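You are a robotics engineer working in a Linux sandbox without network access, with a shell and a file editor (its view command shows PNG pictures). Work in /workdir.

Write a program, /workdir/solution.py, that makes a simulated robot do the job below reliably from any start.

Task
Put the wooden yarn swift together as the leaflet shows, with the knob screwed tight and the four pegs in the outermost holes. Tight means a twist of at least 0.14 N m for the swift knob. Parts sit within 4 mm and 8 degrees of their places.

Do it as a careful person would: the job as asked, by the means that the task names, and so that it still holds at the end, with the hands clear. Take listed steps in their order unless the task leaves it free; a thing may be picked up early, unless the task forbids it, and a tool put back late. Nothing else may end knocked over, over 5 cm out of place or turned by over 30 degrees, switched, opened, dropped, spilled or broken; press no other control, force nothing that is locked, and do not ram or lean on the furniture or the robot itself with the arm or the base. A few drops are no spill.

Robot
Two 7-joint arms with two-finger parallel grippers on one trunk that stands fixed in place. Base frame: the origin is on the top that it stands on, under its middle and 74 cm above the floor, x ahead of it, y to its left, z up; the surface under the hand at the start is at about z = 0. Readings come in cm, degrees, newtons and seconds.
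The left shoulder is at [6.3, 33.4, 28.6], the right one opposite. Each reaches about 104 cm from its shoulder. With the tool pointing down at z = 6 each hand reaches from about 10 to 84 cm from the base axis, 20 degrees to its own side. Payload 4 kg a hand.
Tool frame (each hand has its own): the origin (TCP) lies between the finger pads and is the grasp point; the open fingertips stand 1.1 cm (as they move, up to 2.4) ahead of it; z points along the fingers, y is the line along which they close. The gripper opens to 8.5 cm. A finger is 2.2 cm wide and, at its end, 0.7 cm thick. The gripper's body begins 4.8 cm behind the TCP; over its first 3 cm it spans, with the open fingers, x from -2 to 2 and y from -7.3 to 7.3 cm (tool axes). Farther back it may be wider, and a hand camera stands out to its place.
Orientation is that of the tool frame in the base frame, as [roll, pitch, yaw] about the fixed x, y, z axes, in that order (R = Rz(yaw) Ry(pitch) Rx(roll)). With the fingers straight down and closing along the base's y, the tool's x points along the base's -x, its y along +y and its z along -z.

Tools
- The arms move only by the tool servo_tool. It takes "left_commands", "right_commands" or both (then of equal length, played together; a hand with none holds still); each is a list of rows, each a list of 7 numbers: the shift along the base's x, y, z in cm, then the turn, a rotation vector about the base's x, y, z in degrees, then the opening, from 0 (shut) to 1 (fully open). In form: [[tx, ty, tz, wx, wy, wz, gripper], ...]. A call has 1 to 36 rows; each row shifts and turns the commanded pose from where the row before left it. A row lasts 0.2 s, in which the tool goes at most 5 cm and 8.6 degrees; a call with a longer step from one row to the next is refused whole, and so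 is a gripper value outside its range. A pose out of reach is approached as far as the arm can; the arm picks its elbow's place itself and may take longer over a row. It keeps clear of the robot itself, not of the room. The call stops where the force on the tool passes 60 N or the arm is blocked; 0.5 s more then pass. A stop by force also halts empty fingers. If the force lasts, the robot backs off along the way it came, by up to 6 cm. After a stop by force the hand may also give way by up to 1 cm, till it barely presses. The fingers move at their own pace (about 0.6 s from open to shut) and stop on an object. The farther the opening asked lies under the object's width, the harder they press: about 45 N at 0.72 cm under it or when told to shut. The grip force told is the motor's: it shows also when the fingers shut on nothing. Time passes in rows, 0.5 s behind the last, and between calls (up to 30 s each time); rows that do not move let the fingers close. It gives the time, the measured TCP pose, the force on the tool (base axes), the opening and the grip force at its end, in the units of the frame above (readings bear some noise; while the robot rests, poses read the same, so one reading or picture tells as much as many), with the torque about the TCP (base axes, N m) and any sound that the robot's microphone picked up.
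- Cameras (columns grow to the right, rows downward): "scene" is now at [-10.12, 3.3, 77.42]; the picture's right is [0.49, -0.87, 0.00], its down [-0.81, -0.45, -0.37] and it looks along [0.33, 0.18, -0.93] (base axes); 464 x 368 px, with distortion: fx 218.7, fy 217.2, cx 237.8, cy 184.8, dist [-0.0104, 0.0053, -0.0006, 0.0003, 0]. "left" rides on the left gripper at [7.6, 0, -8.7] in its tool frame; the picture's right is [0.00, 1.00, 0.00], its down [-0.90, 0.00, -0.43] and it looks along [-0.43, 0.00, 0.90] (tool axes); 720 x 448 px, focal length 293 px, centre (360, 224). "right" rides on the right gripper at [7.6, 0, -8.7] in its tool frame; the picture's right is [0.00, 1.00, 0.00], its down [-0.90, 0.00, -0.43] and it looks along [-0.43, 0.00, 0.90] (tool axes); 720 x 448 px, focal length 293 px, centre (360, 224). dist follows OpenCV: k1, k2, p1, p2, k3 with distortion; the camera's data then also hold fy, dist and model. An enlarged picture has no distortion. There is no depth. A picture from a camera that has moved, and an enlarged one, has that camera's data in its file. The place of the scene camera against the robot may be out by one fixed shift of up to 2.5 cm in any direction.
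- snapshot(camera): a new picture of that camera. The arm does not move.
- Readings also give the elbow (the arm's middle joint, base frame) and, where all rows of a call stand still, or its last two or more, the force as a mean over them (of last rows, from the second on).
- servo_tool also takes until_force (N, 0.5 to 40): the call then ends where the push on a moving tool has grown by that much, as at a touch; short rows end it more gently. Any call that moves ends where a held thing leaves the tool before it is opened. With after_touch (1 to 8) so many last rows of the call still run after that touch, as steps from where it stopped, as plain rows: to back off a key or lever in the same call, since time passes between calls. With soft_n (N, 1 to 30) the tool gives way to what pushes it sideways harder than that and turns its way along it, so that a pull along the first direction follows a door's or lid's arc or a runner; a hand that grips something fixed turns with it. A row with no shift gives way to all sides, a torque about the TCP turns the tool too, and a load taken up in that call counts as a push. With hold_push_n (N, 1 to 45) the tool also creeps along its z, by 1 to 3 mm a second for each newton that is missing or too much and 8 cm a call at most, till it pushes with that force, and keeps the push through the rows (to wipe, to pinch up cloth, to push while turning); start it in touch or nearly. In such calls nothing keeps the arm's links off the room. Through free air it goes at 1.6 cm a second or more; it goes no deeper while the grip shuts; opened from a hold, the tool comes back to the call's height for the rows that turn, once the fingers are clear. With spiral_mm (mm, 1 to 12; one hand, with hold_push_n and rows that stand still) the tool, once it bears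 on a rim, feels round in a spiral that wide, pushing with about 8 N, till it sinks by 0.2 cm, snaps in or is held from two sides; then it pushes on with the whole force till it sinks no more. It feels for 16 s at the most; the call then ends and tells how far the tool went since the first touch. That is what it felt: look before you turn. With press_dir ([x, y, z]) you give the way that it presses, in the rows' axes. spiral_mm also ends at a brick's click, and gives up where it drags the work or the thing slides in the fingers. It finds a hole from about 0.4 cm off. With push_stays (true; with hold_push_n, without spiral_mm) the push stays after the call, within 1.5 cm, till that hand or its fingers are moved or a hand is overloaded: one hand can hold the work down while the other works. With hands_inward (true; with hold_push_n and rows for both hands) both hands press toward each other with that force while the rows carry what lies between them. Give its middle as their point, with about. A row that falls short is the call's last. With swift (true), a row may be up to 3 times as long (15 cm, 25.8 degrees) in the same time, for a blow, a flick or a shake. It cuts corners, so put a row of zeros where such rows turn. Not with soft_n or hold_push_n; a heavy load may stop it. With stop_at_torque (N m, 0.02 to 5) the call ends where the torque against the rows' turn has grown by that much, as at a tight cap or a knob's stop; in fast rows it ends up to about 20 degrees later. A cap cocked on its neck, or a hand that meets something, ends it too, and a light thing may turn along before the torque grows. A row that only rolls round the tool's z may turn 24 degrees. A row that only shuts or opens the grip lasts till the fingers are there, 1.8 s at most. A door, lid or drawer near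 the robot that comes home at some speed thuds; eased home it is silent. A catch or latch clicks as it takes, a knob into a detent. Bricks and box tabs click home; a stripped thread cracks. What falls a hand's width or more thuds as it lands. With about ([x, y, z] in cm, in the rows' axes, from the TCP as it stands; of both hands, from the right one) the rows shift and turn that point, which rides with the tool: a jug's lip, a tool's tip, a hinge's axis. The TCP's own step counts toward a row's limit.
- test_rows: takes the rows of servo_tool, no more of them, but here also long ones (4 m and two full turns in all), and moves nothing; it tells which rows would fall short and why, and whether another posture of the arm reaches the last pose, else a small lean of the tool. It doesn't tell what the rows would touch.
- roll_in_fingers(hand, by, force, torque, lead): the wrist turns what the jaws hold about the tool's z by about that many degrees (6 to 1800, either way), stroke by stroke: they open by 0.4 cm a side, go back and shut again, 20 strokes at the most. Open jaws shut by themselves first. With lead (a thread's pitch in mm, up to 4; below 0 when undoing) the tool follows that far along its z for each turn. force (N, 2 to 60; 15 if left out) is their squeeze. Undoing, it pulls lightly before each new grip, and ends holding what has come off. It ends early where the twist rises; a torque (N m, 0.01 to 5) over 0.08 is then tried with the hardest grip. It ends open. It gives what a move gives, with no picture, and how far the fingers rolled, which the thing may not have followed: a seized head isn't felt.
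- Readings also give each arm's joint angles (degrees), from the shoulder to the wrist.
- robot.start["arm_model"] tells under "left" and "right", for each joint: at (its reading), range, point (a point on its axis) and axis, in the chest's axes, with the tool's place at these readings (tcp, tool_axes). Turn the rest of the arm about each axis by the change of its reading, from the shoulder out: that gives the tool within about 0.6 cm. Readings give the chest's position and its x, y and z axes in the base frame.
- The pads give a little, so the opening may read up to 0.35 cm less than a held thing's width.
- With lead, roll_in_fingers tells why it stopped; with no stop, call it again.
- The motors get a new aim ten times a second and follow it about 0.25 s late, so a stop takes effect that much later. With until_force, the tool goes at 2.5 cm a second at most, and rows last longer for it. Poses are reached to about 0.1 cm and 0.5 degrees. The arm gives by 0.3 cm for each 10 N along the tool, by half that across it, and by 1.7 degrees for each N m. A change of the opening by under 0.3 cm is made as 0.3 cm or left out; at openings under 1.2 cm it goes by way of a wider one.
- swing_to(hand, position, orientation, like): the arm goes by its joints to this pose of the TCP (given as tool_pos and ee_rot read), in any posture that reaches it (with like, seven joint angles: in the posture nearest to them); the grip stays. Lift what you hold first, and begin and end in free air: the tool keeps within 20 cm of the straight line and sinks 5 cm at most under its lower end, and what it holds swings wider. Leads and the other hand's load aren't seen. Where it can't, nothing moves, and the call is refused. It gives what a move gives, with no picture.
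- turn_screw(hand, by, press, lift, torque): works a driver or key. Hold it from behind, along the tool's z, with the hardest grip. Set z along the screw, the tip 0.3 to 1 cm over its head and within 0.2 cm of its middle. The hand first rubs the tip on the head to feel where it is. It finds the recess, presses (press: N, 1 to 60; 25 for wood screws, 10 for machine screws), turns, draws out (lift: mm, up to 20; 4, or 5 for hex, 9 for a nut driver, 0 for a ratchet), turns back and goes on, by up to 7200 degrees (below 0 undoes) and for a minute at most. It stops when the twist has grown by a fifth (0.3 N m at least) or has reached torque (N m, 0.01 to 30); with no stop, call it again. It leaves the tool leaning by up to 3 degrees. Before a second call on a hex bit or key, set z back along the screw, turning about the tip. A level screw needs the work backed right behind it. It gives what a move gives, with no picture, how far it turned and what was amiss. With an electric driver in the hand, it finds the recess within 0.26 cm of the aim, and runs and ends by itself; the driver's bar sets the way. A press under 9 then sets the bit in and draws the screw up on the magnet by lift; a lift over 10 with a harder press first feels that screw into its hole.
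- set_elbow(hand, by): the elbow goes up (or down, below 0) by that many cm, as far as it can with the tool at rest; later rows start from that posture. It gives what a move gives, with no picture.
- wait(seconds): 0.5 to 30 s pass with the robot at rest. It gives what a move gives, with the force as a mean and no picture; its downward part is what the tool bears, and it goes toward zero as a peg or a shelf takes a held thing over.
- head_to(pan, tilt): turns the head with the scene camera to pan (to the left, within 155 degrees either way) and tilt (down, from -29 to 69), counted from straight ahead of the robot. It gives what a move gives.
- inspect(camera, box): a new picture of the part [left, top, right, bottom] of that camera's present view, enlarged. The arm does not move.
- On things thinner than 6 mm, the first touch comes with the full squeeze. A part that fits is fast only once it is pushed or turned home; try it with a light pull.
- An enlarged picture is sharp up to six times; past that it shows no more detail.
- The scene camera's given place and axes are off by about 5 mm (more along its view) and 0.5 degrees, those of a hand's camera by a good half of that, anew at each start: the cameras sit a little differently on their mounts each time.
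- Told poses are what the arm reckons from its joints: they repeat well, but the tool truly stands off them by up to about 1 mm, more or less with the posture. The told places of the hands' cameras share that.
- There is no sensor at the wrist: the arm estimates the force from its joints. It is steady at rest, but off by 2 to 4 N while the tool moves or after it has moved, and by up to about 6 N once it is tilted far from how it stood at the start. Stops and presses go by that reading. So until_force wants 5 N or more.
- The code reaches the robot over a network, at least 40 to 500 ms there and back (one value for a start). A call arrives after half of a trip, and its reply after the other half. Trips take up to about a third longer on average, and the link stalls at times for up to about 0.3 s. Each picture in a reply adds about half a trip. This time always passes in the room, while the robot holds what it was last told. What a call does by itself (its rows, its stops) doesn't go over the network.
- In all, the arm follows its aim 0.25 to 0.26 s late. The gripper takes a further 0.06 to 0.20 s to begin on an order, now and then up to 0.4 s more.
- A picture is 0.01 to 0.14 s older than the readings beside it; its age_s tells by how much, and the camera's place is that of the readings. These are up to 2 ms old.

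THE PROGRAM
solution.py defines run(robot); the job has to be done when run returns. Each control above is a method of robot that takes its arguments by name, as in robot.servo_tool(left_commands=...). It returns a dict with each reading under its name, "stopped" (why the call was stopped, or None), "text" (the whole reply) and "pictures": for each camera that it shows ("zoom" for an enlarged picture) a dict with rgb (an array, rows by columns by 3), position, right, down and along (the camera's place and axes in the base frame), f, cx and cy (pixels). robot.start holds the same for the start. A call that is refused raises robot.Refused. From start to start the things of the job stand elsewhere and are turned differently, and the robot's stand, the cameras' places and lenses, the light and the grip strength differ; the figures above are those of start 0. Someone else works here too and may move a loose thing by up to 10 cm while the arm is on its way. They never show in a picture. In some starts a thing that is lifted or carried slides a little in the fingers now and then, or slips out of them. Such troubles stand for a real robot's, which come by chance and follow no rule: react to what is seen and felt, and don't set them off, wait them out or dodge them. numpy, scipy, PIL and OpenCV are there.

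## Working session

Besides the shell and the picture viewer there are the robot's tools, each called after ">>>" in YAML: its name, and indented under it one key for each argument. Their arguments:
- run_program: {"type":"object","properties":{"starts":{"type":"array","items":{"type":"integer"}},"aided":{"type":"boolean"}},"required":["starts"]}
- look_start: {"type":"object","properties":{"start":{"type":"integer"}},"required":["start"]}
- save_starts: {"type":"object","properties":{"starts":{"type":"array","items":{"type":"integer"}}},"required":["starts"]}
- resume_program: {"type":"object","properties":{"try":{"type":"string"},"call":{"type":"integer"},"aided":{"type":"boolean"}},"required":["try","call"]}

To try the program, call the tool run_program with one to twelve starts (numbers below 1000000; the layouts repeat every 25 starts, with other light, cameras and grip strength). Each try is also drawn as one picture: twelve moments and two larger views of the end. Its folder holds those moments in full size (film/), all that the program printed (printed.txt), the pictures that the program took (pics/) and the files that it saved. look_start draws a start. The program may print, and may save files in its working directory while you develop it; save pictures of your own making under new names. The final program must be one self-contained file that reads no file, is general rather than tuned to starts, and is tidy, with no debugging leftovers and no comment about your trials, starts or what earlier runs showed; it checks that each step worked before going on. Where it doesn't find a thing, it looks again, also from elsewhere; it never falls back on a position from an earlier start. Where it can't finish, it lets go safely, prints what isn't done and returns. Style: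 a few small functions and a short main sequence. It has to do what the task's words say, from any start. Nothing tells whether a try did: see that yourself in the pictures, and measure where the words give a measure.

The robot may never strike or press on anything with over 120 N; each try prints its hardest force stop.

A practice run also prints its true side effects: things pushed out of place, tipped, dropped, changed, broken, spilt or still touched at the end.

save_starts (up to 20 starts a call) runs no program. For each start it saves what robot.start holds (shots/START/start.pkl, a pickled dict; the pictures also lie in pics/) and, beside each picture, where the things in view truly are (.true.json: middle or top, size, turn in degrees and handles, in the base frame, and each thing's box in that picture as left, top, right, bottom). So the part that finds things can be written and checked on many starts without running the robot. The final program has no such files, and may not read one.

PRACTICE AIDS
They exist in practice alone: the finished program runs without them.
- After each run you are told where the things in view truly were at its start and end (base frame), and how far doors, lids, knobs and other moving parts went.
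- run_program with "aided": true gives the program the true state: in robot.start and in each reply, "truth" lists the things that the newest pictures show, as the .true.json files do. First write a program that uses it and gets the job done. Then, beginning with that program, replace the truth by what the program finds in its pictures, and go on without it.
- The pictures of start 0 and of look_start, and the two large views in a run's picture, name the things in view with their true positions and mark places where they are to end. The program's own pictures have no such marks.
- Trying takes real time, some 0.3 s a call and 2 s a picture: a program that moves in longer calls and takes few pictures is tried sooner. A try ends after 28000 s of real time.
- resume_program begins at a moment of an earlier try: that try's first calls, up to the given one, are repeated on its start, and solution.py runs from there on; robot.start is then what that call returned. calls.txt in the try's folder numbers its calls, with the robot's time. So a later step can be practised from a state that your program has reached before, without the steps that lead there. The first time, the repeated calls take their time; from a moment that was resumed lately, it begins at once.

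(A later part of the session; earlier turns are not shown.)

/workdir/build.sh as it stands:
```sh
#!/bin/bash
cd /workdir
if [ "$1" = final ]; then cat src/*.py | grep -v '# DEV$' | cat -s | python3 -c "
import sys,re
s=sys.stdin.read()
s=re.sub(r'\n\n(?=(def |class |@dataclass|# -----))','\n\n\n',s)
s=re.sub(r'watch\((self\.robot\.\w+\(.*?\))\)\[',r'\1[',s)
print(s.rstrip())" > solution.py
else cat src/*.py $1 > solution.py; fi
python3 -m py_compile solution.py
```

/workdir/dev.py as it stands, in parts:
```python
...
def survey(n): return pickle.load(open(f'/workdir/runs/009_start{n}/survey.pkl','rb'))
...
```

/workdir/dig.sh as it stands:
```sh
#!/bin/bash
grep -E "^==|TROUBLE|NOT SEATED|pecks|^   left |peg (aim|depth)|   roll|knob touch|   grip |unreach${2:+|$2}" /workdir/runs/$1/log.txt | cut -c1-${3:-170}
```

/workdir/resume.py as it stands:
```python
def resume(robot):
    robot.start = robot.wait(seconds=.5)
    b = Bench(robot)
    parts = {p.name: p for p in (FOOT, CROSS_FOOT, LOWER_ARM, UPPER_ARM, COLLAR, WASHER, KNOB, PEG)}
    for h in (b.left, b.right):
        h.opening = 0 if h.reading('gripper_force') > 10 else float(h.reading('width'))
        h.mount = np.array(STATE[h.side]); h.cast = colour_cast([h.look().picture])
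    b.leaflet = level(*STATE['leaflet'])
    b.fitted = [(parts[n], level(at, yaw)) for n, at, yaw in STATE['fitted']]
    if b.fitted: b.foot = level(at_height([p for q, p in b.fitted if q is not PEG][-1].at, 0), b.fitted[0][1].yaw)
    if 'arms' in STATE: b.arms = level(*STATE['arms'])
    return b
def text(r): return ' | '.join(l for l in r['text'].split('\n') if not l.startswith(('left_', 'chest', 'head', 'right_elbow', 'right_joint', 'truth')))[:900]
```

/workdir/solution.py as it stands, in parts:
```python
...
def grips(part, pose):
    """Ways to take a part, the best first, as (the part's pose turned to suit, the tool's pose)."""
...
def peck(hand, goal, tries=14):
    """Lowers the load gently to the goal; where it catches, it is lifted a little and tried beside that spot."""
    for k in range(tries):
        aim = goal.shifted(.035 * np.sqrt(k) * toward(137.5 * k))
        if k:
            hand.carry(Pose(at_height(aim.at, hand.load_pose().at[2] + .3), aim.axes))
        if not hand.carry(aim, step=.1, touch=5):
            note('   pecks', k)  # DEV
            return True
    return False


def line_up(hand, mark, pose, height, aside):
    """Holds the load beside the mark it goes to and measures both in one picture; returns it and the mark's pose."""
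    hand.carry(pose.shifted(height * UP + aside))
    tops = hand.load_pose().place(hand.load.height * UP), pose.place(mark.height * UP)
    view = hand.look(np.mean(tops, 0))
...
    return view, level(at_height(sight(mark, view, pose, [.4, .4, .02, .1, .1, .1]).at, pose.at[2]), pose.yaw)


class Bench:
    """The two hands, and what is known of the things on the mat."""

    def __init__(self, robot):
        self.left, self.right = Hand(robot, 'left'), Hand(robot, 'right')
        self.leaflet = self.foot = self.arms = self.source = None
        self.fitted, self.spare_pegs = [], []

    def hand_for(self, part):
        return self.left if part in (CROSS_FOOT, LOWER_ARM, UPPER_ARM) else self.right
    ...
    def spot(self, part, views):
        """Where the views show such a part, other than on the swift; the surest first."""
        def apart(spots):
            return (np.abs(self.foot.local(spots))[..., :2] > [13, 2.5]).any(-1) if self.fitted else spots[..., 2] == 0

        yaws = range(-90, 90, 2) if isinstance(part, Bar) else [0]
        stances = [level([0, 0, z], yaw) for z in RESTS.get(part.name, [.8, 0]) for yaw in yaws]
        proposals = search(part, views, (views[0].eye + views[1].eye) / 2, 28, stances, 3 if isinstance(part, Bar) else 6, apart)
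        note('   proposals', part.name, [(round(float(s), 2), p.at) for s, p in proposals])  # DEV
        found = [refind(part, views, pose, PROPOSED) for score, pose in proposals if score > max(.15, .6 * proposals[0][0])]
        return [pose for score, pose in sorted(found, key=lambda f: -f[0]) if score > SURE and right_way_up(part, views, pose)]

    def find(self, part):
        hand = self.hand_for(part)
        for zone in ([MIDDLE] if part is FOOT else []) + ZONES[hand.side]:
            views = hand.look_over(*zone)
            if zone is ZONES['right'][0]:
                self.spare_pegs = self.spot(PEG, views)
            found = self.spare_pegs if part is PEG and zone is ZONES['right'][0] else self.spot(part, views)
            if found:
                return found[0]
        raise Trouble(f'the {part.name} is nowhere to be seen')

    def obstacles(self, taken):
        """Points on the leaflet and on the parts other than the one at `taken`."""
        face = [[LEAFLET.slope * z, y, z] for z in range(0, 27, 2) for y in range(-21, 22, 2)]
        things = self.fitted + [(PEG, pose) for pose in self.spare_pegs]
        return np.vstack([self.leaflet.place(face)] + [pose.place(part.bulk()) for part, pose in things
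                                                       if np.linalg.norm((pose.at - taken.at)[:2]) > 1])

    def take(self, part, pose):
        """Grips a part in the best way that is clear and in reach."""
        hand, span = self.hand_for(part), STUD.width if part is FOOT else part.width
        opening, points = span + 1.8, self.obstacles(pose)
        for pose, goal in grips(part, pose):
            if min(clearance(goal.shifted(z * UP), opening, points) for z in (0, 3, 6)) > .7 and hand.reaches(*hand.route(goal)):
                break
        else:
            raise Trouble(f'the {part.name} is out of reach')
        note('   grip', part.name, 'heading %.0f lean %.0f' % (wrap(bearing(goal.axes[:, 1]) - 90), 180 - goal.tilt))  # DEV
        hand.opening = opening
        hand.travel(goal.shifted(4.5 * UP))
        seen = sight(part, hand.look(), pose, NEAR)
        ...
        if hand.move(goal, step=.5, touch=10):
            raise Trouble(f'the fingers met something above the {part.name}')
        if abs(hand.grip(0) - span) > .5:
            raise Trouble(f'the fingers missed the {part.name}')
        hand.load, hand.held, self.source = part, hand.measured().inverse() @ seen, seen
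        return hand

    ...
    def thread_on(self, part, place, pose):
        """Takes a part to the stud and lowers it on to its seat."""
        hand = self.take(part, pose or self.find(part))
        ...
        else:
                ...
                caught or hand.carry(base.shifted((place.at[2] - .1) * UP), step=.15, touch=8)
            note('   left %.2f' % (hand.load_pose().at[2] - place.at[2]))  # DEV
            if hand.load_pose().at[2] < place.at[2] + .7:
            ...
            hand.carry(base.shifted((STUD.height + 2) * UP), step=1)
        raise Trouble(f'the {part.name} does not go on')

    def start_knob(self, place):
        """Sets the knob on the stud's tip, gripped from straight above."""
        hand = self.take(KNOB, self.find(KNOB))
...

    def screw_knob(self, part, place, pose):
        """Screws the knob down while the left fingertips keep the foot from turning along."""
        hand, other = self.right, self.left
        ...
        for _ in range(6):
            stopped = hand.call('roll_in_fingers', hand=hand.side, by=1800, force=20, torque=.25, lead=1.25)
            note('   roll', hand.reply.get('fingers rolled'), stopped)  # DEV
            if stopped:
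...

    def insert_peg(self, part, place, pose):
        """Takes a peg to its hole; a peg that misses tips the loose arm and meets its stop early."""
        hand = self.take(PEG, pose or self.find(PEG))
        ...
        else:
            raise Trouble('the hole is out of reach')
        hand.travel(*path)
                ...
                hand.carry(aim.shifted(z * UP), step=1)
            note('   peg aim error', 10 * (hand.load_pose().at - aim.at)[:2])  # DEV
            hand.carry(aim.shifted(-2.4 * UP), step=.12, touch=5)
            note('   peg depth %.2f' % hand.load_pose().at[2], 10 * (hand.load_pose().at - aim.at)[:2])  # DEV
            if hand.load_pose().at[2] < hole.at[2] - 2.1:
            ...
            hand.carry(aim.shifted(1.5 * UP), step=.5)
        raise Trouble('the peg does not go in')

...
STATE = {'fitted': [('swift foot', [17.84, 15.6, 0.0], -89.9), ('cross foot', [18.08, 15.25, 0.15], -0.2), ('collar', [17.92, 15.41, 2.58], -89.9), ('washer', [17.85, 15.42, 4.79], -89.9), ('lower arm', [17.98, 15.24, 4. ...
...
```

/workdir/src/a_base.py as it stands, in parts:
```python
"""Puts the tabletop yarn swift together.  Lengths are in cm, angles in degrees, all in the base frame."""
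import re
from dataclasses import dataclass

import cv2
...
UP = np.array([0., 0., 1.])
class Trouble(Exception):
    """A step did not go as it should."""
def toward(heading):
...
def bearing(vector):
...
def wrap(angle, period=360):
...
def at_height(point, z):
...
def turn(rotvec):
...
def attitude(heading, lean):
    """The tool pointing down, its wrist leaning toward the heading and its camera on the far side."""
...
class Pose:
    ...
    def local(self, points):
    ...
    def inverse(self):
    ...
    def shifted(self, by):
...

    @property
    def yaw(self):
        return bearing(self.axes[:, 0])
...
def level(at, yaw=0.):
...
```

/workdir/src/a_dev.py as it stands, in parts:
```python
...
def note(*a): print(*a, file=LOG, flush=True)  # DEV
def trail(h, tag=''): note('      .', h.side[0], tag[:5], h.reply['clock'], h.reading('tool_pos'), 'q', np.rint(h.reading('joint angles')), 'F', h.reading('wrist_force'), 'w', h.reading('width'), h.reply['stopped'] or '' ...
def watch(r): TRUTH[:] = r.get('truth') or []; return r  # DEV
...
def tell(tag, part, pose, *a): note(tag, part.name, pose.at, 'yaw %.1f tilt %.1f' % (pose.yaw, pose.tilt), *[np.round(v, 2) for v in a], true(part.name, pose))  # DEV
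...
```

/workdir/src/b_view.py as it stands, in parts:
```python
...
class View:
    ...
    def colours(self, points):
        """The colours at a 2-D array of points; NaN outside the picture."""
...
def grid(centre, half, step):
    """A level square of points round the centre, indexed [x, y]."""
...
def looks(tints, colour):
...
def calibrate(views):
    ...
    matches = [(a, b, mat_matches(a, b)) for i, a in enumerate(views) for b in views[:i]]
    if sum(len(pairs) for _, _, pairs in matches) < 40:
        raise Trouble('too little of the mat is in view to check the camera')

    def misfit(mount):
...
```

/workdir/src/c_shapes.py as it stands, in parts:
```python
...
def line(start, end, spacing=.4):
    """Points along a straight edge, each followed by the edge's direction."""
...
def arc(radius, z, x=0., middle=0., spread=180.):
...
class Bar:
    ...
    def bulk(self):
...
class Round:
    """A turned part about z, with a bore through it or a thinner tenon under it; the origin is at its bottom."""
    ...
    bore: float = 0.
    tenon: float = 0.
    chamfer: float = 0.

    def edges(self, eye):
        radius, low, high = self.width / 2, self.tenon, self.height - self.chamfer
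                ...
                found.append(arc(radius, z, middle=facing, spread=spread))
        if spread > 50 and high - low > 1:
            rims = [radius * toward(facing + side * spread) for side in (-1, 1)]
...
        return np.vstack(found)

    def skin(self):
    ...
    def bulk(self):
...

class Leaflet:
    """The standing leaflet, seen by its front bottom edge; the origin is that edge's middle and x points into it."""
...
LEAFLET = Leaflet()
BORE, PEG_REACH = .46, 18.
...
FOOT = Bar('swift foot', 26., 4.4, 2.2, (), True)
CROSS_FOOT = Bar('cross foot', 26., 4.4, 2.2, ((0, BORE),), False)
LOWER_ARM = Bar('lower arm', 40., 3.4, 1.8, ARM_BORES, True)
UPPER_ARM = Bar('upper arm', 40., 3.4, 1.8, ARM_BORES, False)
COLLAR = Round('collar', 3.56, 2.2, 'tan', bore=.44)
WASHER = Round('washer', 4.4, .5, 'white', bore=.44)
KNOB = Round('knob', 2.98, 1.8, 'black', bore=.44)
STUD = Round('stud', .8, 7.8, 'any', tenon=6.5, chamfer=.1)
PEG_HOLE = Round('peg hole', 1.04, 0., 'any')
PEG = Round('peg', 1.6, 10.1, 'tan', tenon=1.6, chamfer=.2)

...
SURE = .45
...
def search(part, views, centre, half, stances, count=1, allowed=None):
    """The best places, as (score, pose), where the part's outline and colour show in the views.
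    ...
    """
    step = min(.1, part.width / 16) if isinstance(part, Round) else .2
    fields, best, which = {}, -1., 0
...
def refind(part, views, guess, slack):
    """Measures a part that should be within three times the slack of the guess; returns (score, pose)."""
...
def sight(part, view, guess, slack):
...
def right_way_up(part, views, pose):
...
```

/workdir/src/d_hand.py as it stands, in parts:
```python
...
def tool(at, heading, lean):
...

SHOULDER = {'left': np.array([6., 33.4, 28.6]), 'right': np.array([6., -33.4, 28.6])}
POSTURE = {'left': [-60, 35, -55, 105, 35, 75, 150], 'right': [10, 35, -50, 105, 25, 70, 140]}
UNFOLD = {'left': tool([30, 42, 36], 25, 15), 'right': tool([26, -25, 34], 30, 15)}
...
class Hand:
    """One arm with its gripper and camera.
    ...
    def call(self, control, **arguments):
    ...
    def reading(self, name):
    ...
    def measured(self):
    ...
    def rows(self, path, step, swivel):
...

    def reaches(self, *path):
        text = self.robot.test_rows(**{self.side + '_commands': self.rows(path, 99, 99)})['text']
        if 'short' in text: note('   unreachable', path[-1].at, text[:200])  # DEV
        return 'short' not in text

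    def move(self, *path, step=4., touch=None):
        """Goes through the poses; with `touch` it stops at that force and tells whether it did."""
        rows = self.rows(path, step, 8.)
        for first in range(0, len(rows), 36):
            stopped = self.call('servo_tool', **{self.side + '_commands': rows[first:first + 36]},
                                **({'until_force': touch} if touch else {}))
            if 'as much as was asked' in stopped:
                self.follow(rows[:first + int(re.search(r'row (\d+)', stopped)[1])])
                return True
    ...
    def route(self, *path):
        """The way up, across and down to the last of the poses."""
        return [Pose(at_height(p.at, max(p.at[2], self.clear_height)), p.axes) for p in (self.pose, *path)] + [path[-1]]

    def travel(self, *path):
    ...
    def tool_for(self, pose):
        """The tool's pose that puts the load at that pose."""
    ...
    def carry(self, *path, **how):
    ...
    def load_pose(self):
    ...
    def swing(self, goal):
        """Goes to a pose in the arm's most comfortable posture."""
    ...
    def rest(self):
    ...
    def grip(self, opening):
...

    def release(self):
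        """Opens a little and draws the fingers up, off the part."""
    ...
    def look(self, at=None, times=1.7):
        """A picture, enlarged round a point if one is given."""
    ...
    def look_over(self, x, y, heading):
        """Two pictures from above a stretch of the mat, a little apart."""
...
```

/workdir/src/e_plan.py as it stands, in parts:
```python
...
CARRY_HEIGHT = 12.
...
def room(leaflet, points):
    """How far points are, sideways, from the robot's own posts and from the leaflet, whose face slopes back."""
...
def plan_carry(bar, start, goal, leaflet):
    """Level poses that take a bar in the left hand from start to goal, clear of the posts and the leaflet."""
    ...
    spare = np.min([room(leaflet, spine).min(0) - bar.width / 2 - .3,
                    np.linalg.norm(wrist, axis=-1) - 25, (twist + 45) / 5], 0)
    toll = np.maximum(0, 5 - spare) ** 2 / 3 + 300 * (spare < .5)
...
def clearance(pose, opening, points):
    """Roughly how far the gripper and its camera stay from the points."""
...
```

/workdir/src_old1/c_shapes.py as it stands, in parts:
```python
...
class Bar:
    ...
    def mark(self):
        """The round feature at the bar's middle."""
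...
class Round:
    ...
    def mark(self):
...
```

```bash
cd /workdir; python3 - <<'E'
def edit(p, *pairs):
    s=open(p).read()
    for a,b in pairs:
        assert s.count(a)==1,(p,a,s.count(a))
        s=s.replace(a,b)
    open(p,'w').write(s)
edit('src/a_base.py',("import re\n","import re\nfrom contextlib import suppress\n"),
 ('''    @property
    def yaw(self):''','''    def turned(self, rotvec):
        """Turned about its own axes."""
        return Pose(self.at, self.axes @ turn(rotvec))

    @property
    def yaw(self):'''))
edit('src/b_view.py',("""    if sum(len(pairs) for _, _, pairs in matches) < 40:
        raise Trouble('too little of the mat is in view to check the camera')
""",""))
edit('src/c_shapes.py',
 ('''    tenon: float = 0.
    chamfer: float = 0.
''','''    tenon: float = 0.
    tenon_width: float = 0.
    chamfer: float = 0.
'''),
 ('''        if spread > 50 and high - low > 1:
            rims = [radius * toward(facing + side * spread) for side in (-1, 1)]
            found += [line(rim + (low + .2) * UP, rim + (high - .2) * UP, max(.25, (high - low) / 10)) for rim in rims]
        return np.vstack(found)
''','''        flanks = [(radius, low, high)] if spread > 50 and high - low > 1 else []
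        if self.tenon_width and away > 1.1 * abs(eye[2] - low):
            flanks.append((self.tenon_width / 2, 0, low - .2))
            found.append(arc(self.tenon_width / 2, .1, middle=facing, spread=60))
        for reach, low, high in flanks:
            rims = [reach * toward(facing + side * spread) for side in (-1, 1)]
            found += [line(rim + (low + .2) * UP, rim + (high - .2) * UP, max(.25, (high - low) / 10)) for rim in rims]
        return np.vstack(found)
'''),
 ('''class Leaflet:''','''class Lying:
    """A turned part on its side; the origin is under its middle and x points to its top."""

    def __init__(self, part):
        self.part, self.name, self.colour = part, 'fallen ' + part.name, part.colour
        self.length, self.width, self.height = part.height, part.width, part.width
        self.frame = Pose(np.array([-part.height / 2, 0, part.width / 2]), turn([0, 90, 0]))

    def edges(self, eye):
        edges = self.part.edges(self.frame.local(eye))
        return np.hstack([self.frame.place(edges[:, :3]), edges[:, 3:] @ self.frame.axes.T])

    def skin(self):
        return line([-.3 * self.length, 0, self.height], [.4 * self.length, 0, self.height])[:, :3]


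class Leaflet:'''),
 ("KNOB = Round('knob', 2.98, 1.8, 'black', bore=.44)","KNOB = Round('knob', 2.98, 1.8, 'black', bore=.4, tenon=.5)"),
 ("PEG = Round('peg', 1.6, 10.1, 'tan', tenon=1.6, chamfer=.2)","PEG = Round('peg', 1.6, 10.1, 'tan', tenon=1.6, tenon_width=1., chamfer=.2)\nFALLEN = {part: Lying(part) for part in (COLLAR, KNOB, PEG)}"),
 ("step = min(.1, part.width / 16) if isinstance(part, Round) else .2","step = .1 if isinstance(part, (Round, Lying)) else .2"))
edit('src/d_hand.py',
 ('''    def reaches(self, *path):
''','''    def reaches(self, *path):
        if np.linalg.norm(path[-1].place([0, 0, -WRIST]) - SHOULDER[self.side]) < FOLDED:
            return False
'''),
 ("SHOULDER = {","WRIST, FOLDED = 31., 25.  # the wrist lies this far behind the TCP, and comes this near to the shoulder at best\nSHOULDER = {"),
 ('''            if 'as much as was asked' in stopped:
''','''            if self.load and ('left the tool' in stopped or self.reading('width') < .4):
                self.load, stopped = None, f'the {self.load.name} slipped out'
            if 'as much as was asked' in stopped:
'''),
 ('''        for first in range(0, len(rows), 36):
''','''        rows = drop_hook(self, rows)  # DEV
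        for first in range(0, len(rows), 36):
'''),
 ('''    def release(self):''','''    def take_hold(self, part, pose):
        """Books the part at that pose as gripped: shut jaws centre it and bring it square to themselves."""
        held = self.measured().inverse() @ pose
        square = turn(np.degrees(np.cross(held.axes[:, 1], [0, np.sign(held.axes[1, 1]), 0])) * (part is not FOOT))
        self.load, self.held = part, Pose(square @ held.at * [1, 0, 1], square @ held.axes)

    def release(self):'''))
edit('src/e_plan.py',("np.linalg.norm(wrist, axis=-1) - 25,","np.linalg.norm(wrist, axis=-1) - FOLDED,"))
open('src/a_dev.py','a').write('''DROPS = {}  # DEV  part name -> rows of carrying after which the fingers open
def drop_hook(hand, rows):  # DEV
    if hand.load is None or hand.load.name not in DROPS: return rows  # DEV
    n = DROPS[hand.load.name].pop(0)  # DEV
    if n >= len(rows): DROPS[hand.load.name].insert(0, n - len(rows)); return rows  # DEV
    if not DROPS[hand.load.name]: del DROPS[hand.load.name]  # DEV
    note('   DROPPING', hand.load.name); g = min(1, (hand.reading('width') + 1.) / 8.5)  # DEV
    return rows[:n] + [r[:6] + [float(g)] for r in (rows[n:n + 2] + [[0.] * 7] * 3)] + [[0.] * 7] * 5  # DEV
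''')
E
cat > src/f_job.py <<'E'

# ---------------------------------------------------------------- gripping and fitting

# How far a fit may shift (x, y, z) and turn (about x, y, z) a part from its guess.
FLAT = [.25, .25, .03, .1, .1, 1]
ASKEW = [.4, .4, .5, 2, 4, 1]
NEAR = [.5, .5, .03, .1, .1, 1.5]
HELD = [.5, .08, .4, .3, 3, .3]
HELD_PEG = [.2, .08, .6, .3, 1.5, .3]


def tips_at(point, heading, lean):
    """The tool with the lowest corner of its fingertips at the point's height and its pads round that spot."""
    above = 2.3 * np.cos(np.radians(lean)) + 1.1 * abs(np.sin(np.radians(lean)))
    return tool(point + lean / 50 * toward(heading) + above * UP, heading, lean)


def headings(best, spread=90):
    return sorted(range(int(best) - spread, int(best) + spread + 1, 15), key=lambda heading: abs(heading - best))


def fitting_grips(part, pose):
    """The grips from which a part can be fitted, the best first, as (its pose turned to suit, the tool's pose)."""
    if isinstance(part, Lying):
        yield pose, tips_at(pose.place([max(.7, part.length / 2 - 1), 0, .15]), pose.yaw, 50)
    elif part is FOOT:
        for lean in 0, 15:
            yield from ((pose, tips_at(pose.at + 5.1 * UP, heading, lean)) for heading in headings(45))
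    elif isinstance(part, Bar):
        for turned in sorted((pose, pose.turned([0, 0, 180])), key=lambda p: abs(p.yaw - 20)):
            if abs(turned.yaw) < 120:
                yield turned, tool(turned.place([3.8 + part.width / 4, 0, 0]) + 2.85 * UP, turned.yaw, 22)
    else:
        tips = {COLLAR: .25, WASHER: -.45 if pose.at[2] > 2.5 else .1, KNOB: .4, PEG: 6.}[part]
        for lean in {KNOB: [0], PEG: [15, 25]}.get(part, [37, 25, 15]):
            for heading in headings(10 if part is KNOB else 45, 120):
                yield pose.turned([0, 0, heading - pose.yaw]), tips_at(pose.at + tips * UP, heading, lean)


def other_grips(part, pose):
    """Grips that only serve to lay a part elsewhere."""
    if isinstance(part, Lying):
        for lean in 0, 20, -20, 35:
            for along in 0, .3, -.2:
                for heading in pose.yaw, pose.yaw + 180:
                    yield pose, tips_at(pose.place([along * part.length, 0, .15]), heading, lean)
    elif part in (COLLAR, WASHER, KNOB):
        for lean in 0, 15, 25, 37, -15:
            for heading in headings(10, 180):
                yield pose.turned([0, 0, heading - pose.yaw]), tips_at(pose.at + .2 * UP, heading, lean)


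def peck(hand, goal, tries=14):
    """Lowers the load gently to the goal; where it catches, it is lifted a little and tried beside that spot."""
    for k in range(tries):
        aim = goal.shifted(.035 * np.sqrt(k) * toward(137.5 * k))
        if k:
            hand.carry(Pose(at_height(aim.at, hand.load_pose().at[2] + .3), aim.axes))
        if not hand.carry(aim, step=.1, touch=5):
            note('   pecks', k)  # DEV
            return True
    return False


def set_down(hand, pose):
    hand.carry(pose.shifted((2.2 if hand.load is PEG else 1) * UP), step=2)
    if hand.load is PEG:
        peck(hand, pose.shifted(.2 * UP))
    else:
        hand.carry(pose.shifted(-.1 * UP), step=.2, touch=10)
    hand.release()


def line_up(hand, mark, pose, height, aside):
    """Holds the load beside the mark it goes to and measures both in one picture; returns it and the mark's pose."""
    hand.carry(pose.shifted(height * UP + aside))
    view = hand.look((hand.load_pose().place(hand.load.height / 2 * UP) + pose.place(mark.height * UP)) / 2)
    hand.held = view.tool.inverse() @ sight(hand.load, view, view.tool @ hand.held, HELD_PEG if hand.load is PEG else HELD)
    return view, level(at_height(sight(mark, view, pose, [.4, .4, .02, .1, .1, .1]).at, pose.at[2]), pose.yaw)


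def spot(part, views, heights, askew=False, allowed=None):
    """Where the views show such a part resting at one of the heights, as (score, pose), the surest first."""
    yaws = [0] if isinstance(part, Round) else range(-90, 90, 2) if isinstance(part, Bar) else range(-180, 180, 5)
    stances = [level([0, 0, z], yaw) for z in heights for yaw in yaws]
    proposals = search(part, views, (views[0].eye + views[1].eye) / 2, 28, stances, 3 if isinstance(part, Bar) else 6, allowed)
    note('   proposals', part.name, [(round(float(s), 2), p.at) for s, p in proposals])  # DEV
    found = []
    for score, guess in proposals:
        if score > max(.15, .6 * proposals[0][0]):
            flat = refind(part, views, guess, FLAT)
            tilted = refind(part, views, guess, ASKEW) if askew else flat
            found.append(tilted if tilted[0] > flat[0] + .08 else flat)
    return [(score, pose) for score, pose in sorted(found, key=lambda fit: -fit[0]) if score > SURE]


# ---------------------------------------------------------------- the job

@dataclass(eq=False)
class Step:
    """A part, and its place in the swift's frame, whose x runs along the foot."""
    part: object
    place: Pose


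STEPS = [Step(FOOT, level([0, 0, 0])), Step(CROSS_FOOT, level([0, 0, 0], 90)),
         Step(COLLAR, level([0, 0, 2.2])), Step(WASHER, level([0, 0, 4.4])),
         Step(LOWER_ARM, level([0, 0, 4.9])), Step(UPPER_ARM, level([0, 0, 4.9], 90)), Step(KNOB, level([0, 0, 6.8])),
         *(Step(PEG, level(PEG_REACH * toward(angle) + 5.1 * UP)) for angle in (180, -90, 90, 0))]
MATE = {CROSS_FOOT: FOOT, UPPER_ARM: LOWER_ARM}
TRIES = 5
MIDDLE, RACK = (26, 15, -10), (29, -12, 15)
ZONES = {'left': [(28, 50, 18), (27, 33, 0), MIDDLE, (36, 42, 0)],
         'right': [RACK, MIDDLE, (22, 0, 30), (14, 15, -20), (22, 24, -20)]}
LAID_OUT = {FOOT: [0], COLLAR: [2.1, 0], WASHER: [2.9, 2.1, 0], KNOB: [2.1, 0], PEG: [.5]}
LEDGES = [0, .8, 2.2, 4.4, 6.7]


class Bench:
    """The two hands, and what is known of the things on the mat."""

    def __init__(self, robot):
        self.left, self.right = Hand(robot, 'left'), Hand(robot, 'right')
        self.leaflet = self.site = self.swift = self.source = None
        self.done, self.spare_pegs, self.views = [], [], []
        self.upset = False

    def hand_for(self, part):
        return self.left if part in (CROSS_FOOT, LOWER_ARM, UPPER_ARM) else self.right

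    def look_round(self):
        """Checks the cameras, finds the leaflet and picks the site where the swift's arms have the most room."""
        for hand in self.left, self.right:
            hand.move(Pose(at_height(hand.pose.at, 39), hand.pose.axes))
        for hand in self.left, self.right:
            hand.swing(UNFOLD[hand.side])
        views = self.left.survey()
        self.left.rest()
        views += self.right.survey()
        score, self.leaflet = search(LEAFLET, views, [42, 15], 36, [level([0, 0, 0], a) for a in range(-45, 45)])[0]
        tell('found', LEAFLET, self.leaflet, score)  # DEV
        gap = room(self.leaflet, np.array([26., 15.5, 5.]))
        self.site = self.swift = level([np.clip(gap + 4, 16, 18), 15.5, 0], -90)

    def find(self, part):
        """A part of that kind that is not yet fitted, as (its shape the way it lies, its pose)."""
        def loose(spots):
            return np.linalg.norm((spots - self.swift.at)[..., :2], axis=-1) > (1.5 if self.done else -1)

        hand, seen = self.hand_for(part), []
        for zone in [MIDDLE] * (part is FOOT) + ZONES[hand.side]:
            self.views = hand.look_over(*zone)
            if zone is RACK:
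                self.spare_pegs = [pose for _, pose in spot(PEG, self.views, LAID_OUT[PEG])]
            if part is PEG:
                found = self.spare_pegs
            else:
                heights = LAID_OUT.get(part, [.8, 0]) + LEDGES * self.upset
                found = [pose for _, pose in spot(part, self.views, set(heights), self.upset, loose)]
            for pose in found:
                if right_way_up(part, self.views, pose):
                    return part, pose
            if part in FALLEN:
                seen += [(*fit, self.views) for fit in spot(FALLEN[part], self.views, [0, 1, 2.1], True, loose)]
        if not seen:
            raise Trouble(f'the {part.name} is nowhere to be seen')
        _, pose, self.views = max(seen, key=lambda fit: fit[0])
        return FALLEN[part], pose

    def obstacles(self, taken):
        """Points on the leaflet and on the parts other than the one at `taken`."""
        face = [[LEAFLET.slope * z, y, z] for z in range(0, 27, 2) for y in range(-21, 22, 2)]
        things = [(step.part, self.swift @ step.place) for step in self.done] + [(PEG, pose) for pose in self.spare_pegs]
        return np.vstack([self.leaflet.place(face)] + [pose.place(part.bulk()) for part, pose in things
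                                                       if np.linalg.norm((pose.at - taken.at)[:2]) > 1])

    def free_spot(self):
        """A bare place on the mat between the swift's arms and the right hand."""
        def bare(at):
            return max(looks(view.colours(grid(at, 6, .5)), 'green').mean() for view in self.views)

        spots = [self.site.at + [x, y, 0] for x, y in ((11.5, -11.5), (15, -14), (18, -20), (20, -27))]
        return level(max(spots, key=lambda at: min(bare(at), .95)), -45)

    def take(self, part, pose, grips):
        """Takes a part with the first grip that is clear and in reach; tells whether there was one."""
        hand, span = self.hand_for(part), STUD.width if part is FOOT else part.width
        opening, points = span + 1.8, self.obstacles(pose)
        for pose, goal in grips(part, pose):
            if min(clearance(goal.shifted(z * UP), opening, points) for z in (0, 3, 6)) > .5 and hand.reaches(*hand.route(goal)):
                break
        else:
            return False
        note('   grip', part.name, 'heading %.0f lean %.0f' % (wrap(bearing(goal.axes[:, 1]) - 90), 180 - goal.tilt))  # DEV
        hand.opening = opening
        hand.travel(goal.shifted(4.5 * UP))
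        self.source = sight(part, hand.look(), pose, NEAR)
        goal = self.source @ pose.inverse() @ goal
        hand.move(goal.shifted(4 * UP))
        if hand.move(goal, step=.5, touch=10) and hand.pose.at[2] > goal.at[2] + .6:
            raise Trouble(f'the fingers met something above the {part.name}')
        if abs(hand.grip(0) - span) > .5:
            raise Trouble(f'the fingers missed the {part.name}')
        hand.take_hold(part, self.source)
        return True

    def pick_up(self, part):
        """Takes a part so that it can be fitted; returns the hand."""
        hand, (shape, pose) = self.hand_for(part), self.find(part)
        if not self.take(shape, pose, fitting_grips):
            if not self.take(shape, pose, other_grips):
                raise Trouble(f'the {shape.name} is out of reach')
            pose = self.free_spot() if shape is not part else level(self.free_spot().at, 10)
            hand.travel(hand.tool_for(pose.shifted(2 * UP)))
            set_down(hand, pose)
            hand.move(hand.route(hand.pose)[0])
            hand.swing(tool(at_height(pose.at, 22), 0, 10))
            if not self.take(shape, pose, fitting_grips):
                raise Trouble(f'the {shape.name} is out of reach')
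        if shape is FALLEN[PEG]:
            hand.load, hand.held = PEG, hand.held @ shape.frame
            self.source = self.source @ shape.frame
            self.roll_upright(hand)
        elif shape is not part:
            self.tip_over(hand)
            raise Trouble(f'the {part.name} lay on its side')
        return hand

    def roll_upright(self, hand):
        """Half a turn of the slanting tool about its own axis brings a lying peg's tenon down."""
        high, way = Pose(at_height(hand.pose.at, 27), hand.pose.axes), np.sign(hand.reading('joint angles')[6])
        hand.move(high, *(high.turned([0, 0, way * angle]) for angle in (90, 180)))

    def tip_over(self, hand):
        """Turns a ring that lay on its side most of the way up and lets it drop flat."""
        pose = self.free_spot().shifted(5 * UP)
        hand.travel(hand.tool_for(pose))
        hand.carry(pose.turned([0, -60, 0]))
        hand.move(hand.pose.shifted(-8 * UP), step=.3, touch=6)
        hand.release()

    def place_foot(self, step, seen):
        """Lifts the foot by its stud to the site."""
        pose = seen or self.find(FOOT)[1]
        if not self.take(FOOT, level(pose.at, wrap(pose.yaw - self.site.yaw, 180) + self.site.yaw), fitting_grips):
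            raise Trouble('the foot is out of reach')
        self.right.carry(self.source.shifted(.8 * UP), step=1)
        set_down(self.right, self.site)
        self.swift = self.site

    def thread_on(self, step, seen):
        """Takes a part to the stud and lowers it on to its seat."""
        part, place = step.part, self.swift @ step.place
        if seen and self.take(part, seen, fitting_grips):
            hand = self.hand_for(part)
            hand.carry(self.source.shifted((STUD.height + 2 - self.source.at[2]) * UP), step=1)
            self.source = None
        else:
            hand = self.pick_up(part)
        if isinstance(part, Bar):
            yaw, aside = place.yaw, 3.6 * toward(place.yaw + 90)
            hand.carry(*plan_carry(part, hand.load_pose(), level(place.at + aside, yaw), self.leaflet))
        else:
            yaw, aside = 0, 3.2 * toward(0)
            hand.travel(hand.tool_for(level(at_height(place.at + aside, CARRY_HEIGHT), yaw)))
        seat, recess = place.at[2], part.height / 2 * (part in MATE)
        for _ in range(3):
            view, base = line_up(hand, STUD, level(at_height(place.at, 0), yaw), STUD.height + 2, aside)
            if part in MATE:
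                mate = sight(MATE[part], view, level(at_height(base.at, seat), yaw - 90), [.03, .03, .03, .1, .1, 2])
                base = level(base.at, mate.yaw + 90)
            hand.carry(base.shifted((STUD.height + 1.5) * UP), step=1.5)
            hand.carry(base.shifted((STUD.height + .4 - recess) * UP), step=1.5)
            if peck(hand, base.shifted(max(STUD.height - 1.6 - recess, seat + .1) * UP)):
                if not hand.carry(base.shifted(min(seat + 2.6, hand.load_pose().at[2]) * UP), step=.3, touch=8):
                    hand.carry(base.shifted((seat - .1) * UP), step=.15, touch=8)
            note('   left %.2f' % (hand.load_pose().at[2] - seat))  # DEV
            if hand.load_pose().at[2] < seat + .7:
                return hand.release()
            hand.carry(base.shifted((STUD.height + 2) * UP), step=1)
        raise Trouble(f'the {part.name} does not go on')

    def start_knob(self):
        """Sets the knob on the stud's tip, gripped from straight above."""
        hand, base, aside = self.pick_up(KNOB), level(self.swift.at, 45), 1.8 * toward(45)
        hand.travel(hand.tool_for(base.shifted(11 * UP + aside)))
        base = line_up(hand, STUD, base, STUD.height + 1.5, aside)[1]
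        hand.held = Pose(hand.held.at, hand.pose.axes.T @ base.axes)
        for z in 1., .4:
            hand.carry(base.shifted((STUD.height + z) * UP))
        for _ in range(3):
            if hand.load_pose().at[2] > STUD.height + .15:
                hand.carry(base.shifted((STUD.height - 1) * UP), step=.08, touch=5)
        note('   knob touch', hand.load_pose().at)  # DEV
        hand.load = None

    def screw_knob(self, step, seen):
        """Screws the knob down while the left fingertips keep the foot from turning along."""
        hand, other = self.right, self.left
        if seen:
            hand.opening = KNOB.width + 1.8
            hand.travel(tips_at(seen.at + 4 * UP, 45, 0))
            hand.move(tips_at(seen.at + .4 * UP, 45, 0), step=.5, touch=10)
        else:
            self.start_knob()
        axes = attitude(self.swift.yaw + 110, 42)
        brace = Pose(self.swift.place([-11.5, 2.45, 1.8]) - axes @ [1.1, .7, 2.4], axes)
        before = brace.shifted(2 * toward(self.swift.yaw + 110) + UP)
        other.opening = 0
        other.travel(before)
        other.move(brace, step=.5)
        stopped = ''
        for _ in range(6):
            stopped = stopped or hand.call('roll_in_fingers', hand=hand.side, by=1800, force=20, torque=.25, lead=1.25)
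        note('   roll', hand.reply.get('fingers rolled'), stopped)  # DEV
        hand.pose, hand.opening = hand.measured(), KNOB.width + 1.8
        hand.move(hand.pose.shifted(6 * UP), step=1)
        other.move(before)
        other.rest()
        hand.move(tool(hand.pose.at + 3 * UP, hand.pose.yaw - 180, 0))
        hand.swing(tool([22, 8, 22], 20, 10))
        self.tight = 'rose to the torque' in stopped

    def insert_peg(self, step, seen):
        """Takes a peg to its hole; a peg that misses tips the loose arm and meets its stop early."""
        hand, place = self.right, self.swift @ step.place
        hand.clear_height = 20.5
        if not (seen and self.take(PEG, seen, fitting_grips)):
            self.pick_up(PEG)
        hand.move(hand.pose.shifted(2.5 * UP), step=1)
        via = (place.at + self.swift.at) / 2 if place.at[1] < self.swift.at[1] - 9 else self.swift.at
        via, points = at_height(via, max(CARRY_HEIGHT, hand.load_pose().at[2])), self.obstacles(place)
        about = 180 * (hand.held.axes[2, 0] < 0 if False else hand.held.axes[0, 2] < 0)
        for heading in headings(np.interp(place.at[1], [15, 33], [30, -60]) + about, 105):
            hole, aside = level(place.at + PEG.tenon * UP, heading), 2 * toward(heading)
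            path = [hand.tool_for(p) for p in (level(via, heading), hole.shifted(3 * UP + aside))]
            low = hand.tool_for(hole.shifted(-3 * UP))
            if min(clearance(p, 3.4, points) for p in (path[-1], low)) > .7 and hand.reaches(*hand.route(*path), low):
                break
        else:
            raise Trouble('the hole is out of reach')
        hand.travel(*path)
        for k in range(10):
            hole = line_up(hand, PEG_HOLE, hole, 1.5, aside)[1]
            aim = hole.shifted(.06 * np.sqrt(max(0, k - 1)) * toward(137.5 * k))
            for z in 1., .35:
                hand.carry(aim.shifted(z * UP), step=1)
            note('   peg aim error', 10 * (hand.load_pose().at - aim.at)[:2])  # DEV
            hand.carry(aim.shifted(-2.4 * UP), step=.12, touch=5)
            note('   peg depth %.2f' % hand.load_pose().at[2], 10 * (hand.load_pose().at - aim.at)[:2])  # DEV
            if hand.load_pose().at[2] < hole.at[2] - 2.1:
                hand.carry(aim.shifted(-PEG.tenon * UP), step=.3)
                return hand.release()
            hand.carry(aim.shifted(1.5 * UP), step=.5)
        raise Trouble('the peg does not go in')
E
python3 -c "
from dev import *
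for l in (15,-40): print(l,(tool([0,0,0],0,l).inverse()@level([0,0,0])).axes)" 2>&1 | tail -8
```

```text
15 [[-0.97  0.    0.26]
 [ 0.    1.    0.  ]
 [-0.26  0.   -0.97]]
-40 [[-0.77  0.   -0.64]
 [ 0.    1.    0.  ]
 [ 0.64  0.   -0.77]]
```

```bash
cd /workdir; cat > ed.py <<'E'
def edit(p, *pairs):
    p='/workdir/src/'+p; s=open(p).read()
    for a,b in pairs:
        assert s.count(a)==1,(p,a,s.count(a))
        s=s.replace(a,b)
    open(p,'w').write(s)
E
cat >> src/f_job.py <<'E'

    def look_at_place(self, step):
        """The pose of the step's part if it is at or just over its place, and whether it sits there."""
        part, place = step.part, self.swift @ step.place
        hand = self.hand_for(part)
        views = hand.look_over(*(MIDDLE if part is not PEG else (max(place.at[0] + 5, 14), min(place.at[1], 24), -20)))
        hand.rest()
        slack = {PEG: [.5, .5, .3, 4, 4, .1], FOOT: NEAR}.get(part, [.4, .4, .7, .3, .3, 3 if isinstance(part, Bar) else .1])
        score, pose = refind(part, views, place, slack)
        if score < SURE:
            return None, False
        proud, limit, yaw = pose.at[2] - place.at[2], .55, self.swift.yaw
        if part is KNOB:
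            arm = refind(UPPER_ARM, views, self.swift @ level([0, 0, 4.9], 90), [.4, .4, .3, .1, .1, 4])[1]
            proud, limit, yaw = proud - (arm.at[2] - 4.9), .25, arm.yaw - 90
        elif isinstance(part, Bar):
            yaw = pose.yaw - step.place.yaw
        elif part is PEG:
            yaw += wrap(bearing(pose.at - self.swift.at) - bearing(place.at - self.swift.at))
        note('   proud %.2f tilt %.1f' % (proud, pose.tilt))  # DEV
        seated = proud < limit and pose.tilt < 5
        if seated:
            self.swift = level(self.swift.at if part is PEG else at_height(pose.at, 0), yaw)
        return pose, seated

    def find_swift(self):
        """Finds the swift anew by its uppermost bar; while it has no arms, it is taken back to the site."""
        top = [step for step in self.done if isinstance(step.part, Bar)][-1]
        for zone in ZONES['right'][1:]:
            views = self.right.look_over(*zone)
            fit = refind(top.part, views, self.swift @ top.place, NEAR)
            fits = [fit] if fit[0] > SURE else spot(top.part, views, [top.place.at[2]])
            if fits:
                break
        else:
            raise Trouble('the swift is nowhere to be seen')
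        pose = min((pose for _, pose in fits), key=lambda pose: np.linalg.norm(pose.at - self.swift.at))
        turned = wrap(pose.yaw - self.swift.yaw, 90 if top.part in MATE else 180)
        self.swift = level(at_height(pose.at, 0), self.swift.yaw + turned)
        away = self.site.inverse() @ self.swift
        if top.part in (FOOT, CROSS_FOOT) and (np.linalg.norm(away.at) > 2 or abs(away.yaw) > 8):
            self.attempt(STEPS[0], self.swift)
        self.right.rest()

    def put_back(self, hand):
        if hand is self.left:
            hand.carry(*plan_carry(hand.load, hand.load_pose(), self.source, self.leaflet))
        elif hand.load is not FOOT:
            hand.travel(hand.tool_for(self.source.shifted(3 * UP)))
        set_down(hand, self.source)

    def let_go(self):
        """Puts back what is still held, or else sets it down where it is, and takes the hands away."""
        for hand in self.right, self.left:
            with suppress(Trouble):
                if hand.load:
                    self.put_back(hand)
            with suppress(Trouble):
                if hand.load:
                    hand.move(hand.pose.shifted(-hand.load_pose().at[2] * UP), step=.5, touch=8)
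            with suppress(Trouble):
                if hand.load or hand.pose.at[2] < hand.clear_height - 1:
                    hand.release()
                hand.rest()

    def attempt(self, step, seen):
        """One go at a step; `seen` is the part's pose if it is known. Tells whether all went smoothly."""
        fit = {FOOT: self.place_foot, KNOB: self.screw_knob, PEG: self.insert_peg}.get(step.part, self.thread_on)
        note('==', step.part.name)  # DEV
        try:
            fit(step, seen)
        except Trouble as trouble:
            print(f'{step.part.name}: {trouble}')
            note('TROUBLE', trouble)  # DEV
            self.let_go()
            return False
        return True

    def see_to(self, step):
        """Gets a part to its place, trying again until a look shows it sitting there."""
        seen = None
        for earlier in range(TRIES):
            self.upset = earlier > 0
            smooth = self.attempt(step, seen)
            seen, seated = self.look_at_place(step)
            if seated and (smooth or step.part is not KNOB):
                return self.done.append(step)
            note('NOT SEATED')  # DEV
            if self.done:
                self.find_swift()
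        raise Trouble(f'the {step.part.name} is not in its place')

    def check_pegs(self):
        """Puts in again any peg that has not stayed in its hole."""
        for step in self.done[-4:-1]:
            if not self.look_at_place(step)[1]:
                self.done.remove(step)
                self.see_to(step)


def run(robot):
    bench = Bench(robot)
    try:
        bench.look_round()
        for step in STEPS:
            bench.see_to(step)
        bench.check_pegs()
        print('The swift is together.')
    except Trouble as trouble:
        bench.let_go()
        print(f'Stopped: {trouble}. Not done:', ', '.join(step.part.name for step in STEPS if step not in bench.done))
E
python3 - <<'E'
from ed import edit
edit('f_job.py',
("        about = 180 * (hand.held.axes[2, 0] < 0 if False else hand.held.axes[0, 2] < 0)\n","        about = 180 if hand.held.axes[0, 2] < 0 else 0  # a peg picked up from lying is held with the camera underneath\n"),
('''        if seen and self.take(part, seen, fitting_grips):
            hand = self.hand_for(part)
            hand.carry(self.source.shifted((STUD.height + 2 - self.source.at[2]) * UP), step=1)
            self.source = None
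        else:
            hand = self.pick_up(part)
''','''        hand = self.pick_up(part, seen)
'''),
('''        hand, place = self.right, self.swift @ step.place
        hand.clear_height = 20.5
        if not (seen and self.take(PEG, seen, fitting_grips)):
            self.pick_up(PEG)
''','''        self.right.clear_height = 20.5
        hand, place = self.pick_up(PEG, seen), self.swift @ step.place
'''),
('''    def pick_up(self, part):
        """Takes a part so that it can be fitted; returns the hand."""
        hand, (shape, pose) = self.hand_for(part), self.find(part)
''','''    def pick_up(self, part, seen=None):
        """Takes a part so that it can be fitted, if need be by way of a free spot; returns the hand."""
        hand, (shape, pose) = self.hand_for(part), (part, seen) if seen else self.find(part)
'''),
('''            hand.move(hand.route(hand.pose)[0])
            hand.swing(tool(at_height(pose.at, 22), 0, 10))
''',''),
('''        high, way = Pose(at_height(hand.pose.at, 27), hand.pose.axes), np.sign(hand.reading('joint angles')[6])
''','''        high, way = Pose(at_height(hand.pose.at, 27), hand.pose.axes), np.sign(heading_of(hand.pose) - SEAM + 180)
'''),
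("        self.tight = 'rose to the torque' in stopped\n","        if 'rose to the torque' not in stopped:\n            raise Trouble(stopped or 'it does not get tight')\n"),
("        hand.move(tool(hand.pose.at + 3 * UP, hand.pose.yaw - 180, 0))\n        hand.swing(tool([22, 8, 22], 20, 10))\n","        hand.move(hand.pose.shifted(4 * UP))\n        hand.swing(tool([22, 8, 22], 20, 10))\n"),
("'heading %.0f lean %.0f' % (wrap(bearing(goal.axes[:, 1]) - 90), 180 - goal.tilt))","'heading %.0f lean %.0f' % (heading_of(goal), 180 - goal.tilt), grips.__name__)"),
('''            if part in FALLEN:
                seen += [(*fit, self.views) for fit in spot(FALLEN[part], self.views, [0, 1, 2.1], True, loose)]
''','''            if part in FALLEN:
                seen += [(*fit, self.views) for fit in spot(FALLEN[part], self.views, [0, 1, 2.1], True, loose)]
            if any(score > .75 for score, _, _ in seen):
                break
'''))
edit('d_hand.py',
('''WRIST, FOLDED =''','''SEAM = 100.  # the heading that the wrist cannot turn across


def heading_of(pose):
    return (bearing(pose.axes[:, 1]) - 90 - SEAM) % 360 + SEAM - 360


WRIST, FOLDED ='''),
('''        return [Pose(at_height(p.at, max(p.at[2], self.clear_height)), p.axes) for p in (self.pose, *path)] + [path[-1]]
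''','''        high = [Pose(at_height(p.at, max(p.at[2], self.clear_height)), p.axes) for p in (self.pose, *path)]
        way = high[:1]
        for start, end in zip(high, high[1:]):
            spin = heading_of(end) - heading_of(start)
            if abs(spin) > 150:
                way.append(Pose((start.at + end.at) / 2, turn(spin / 2 * UP) @ start.axes))
            way.append(end)
        return way + [path[-1]]
'''))
E
python3 - <<'E'
import re
s=open('/workdir/resume.py').read()
a=s.index("    b.fitted ="); b=s.index("    return b")
s=s[:a]+'''    b.site = level([np.clip(room(b.leaflet, np.array([26., 15.5, 5.])) + 4, 16, 18), 15.5, 0], -90); b.swift = b.site
    b.done = STEPS[:len(STATE['fitted'])]
    if b.done: b.swift = level(at_height([at for n, at, y in STATE['fitted'] if n != 'peg'][-1], 0), STATE['arms'][1] - 90 if 'arms' in STATE else STATE['fitted'][0][2])
    if len(b.done) > 6: b.right.clear_height = 20.5
'''+s[b:]+'''
def go_on(robot, count=99):
    bench = resume(robot)
    try:
        bench.let_go()
        for step in STEPS[len(bench.done):][:count]: bench.see_to(step)
    except Trouble as trouble:
        note('GAVE UP', trouble); bench.let_go()
'''
open('/workdir/resume.py','w').write(s)
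E
sed -i 's/pecks|/pecks|GAVE|DROPPING|proud|/' dig.sh
./build.sh && python3 -m pyflakes solution.py 2>/dev/null | head
```

```text
(no output)
```

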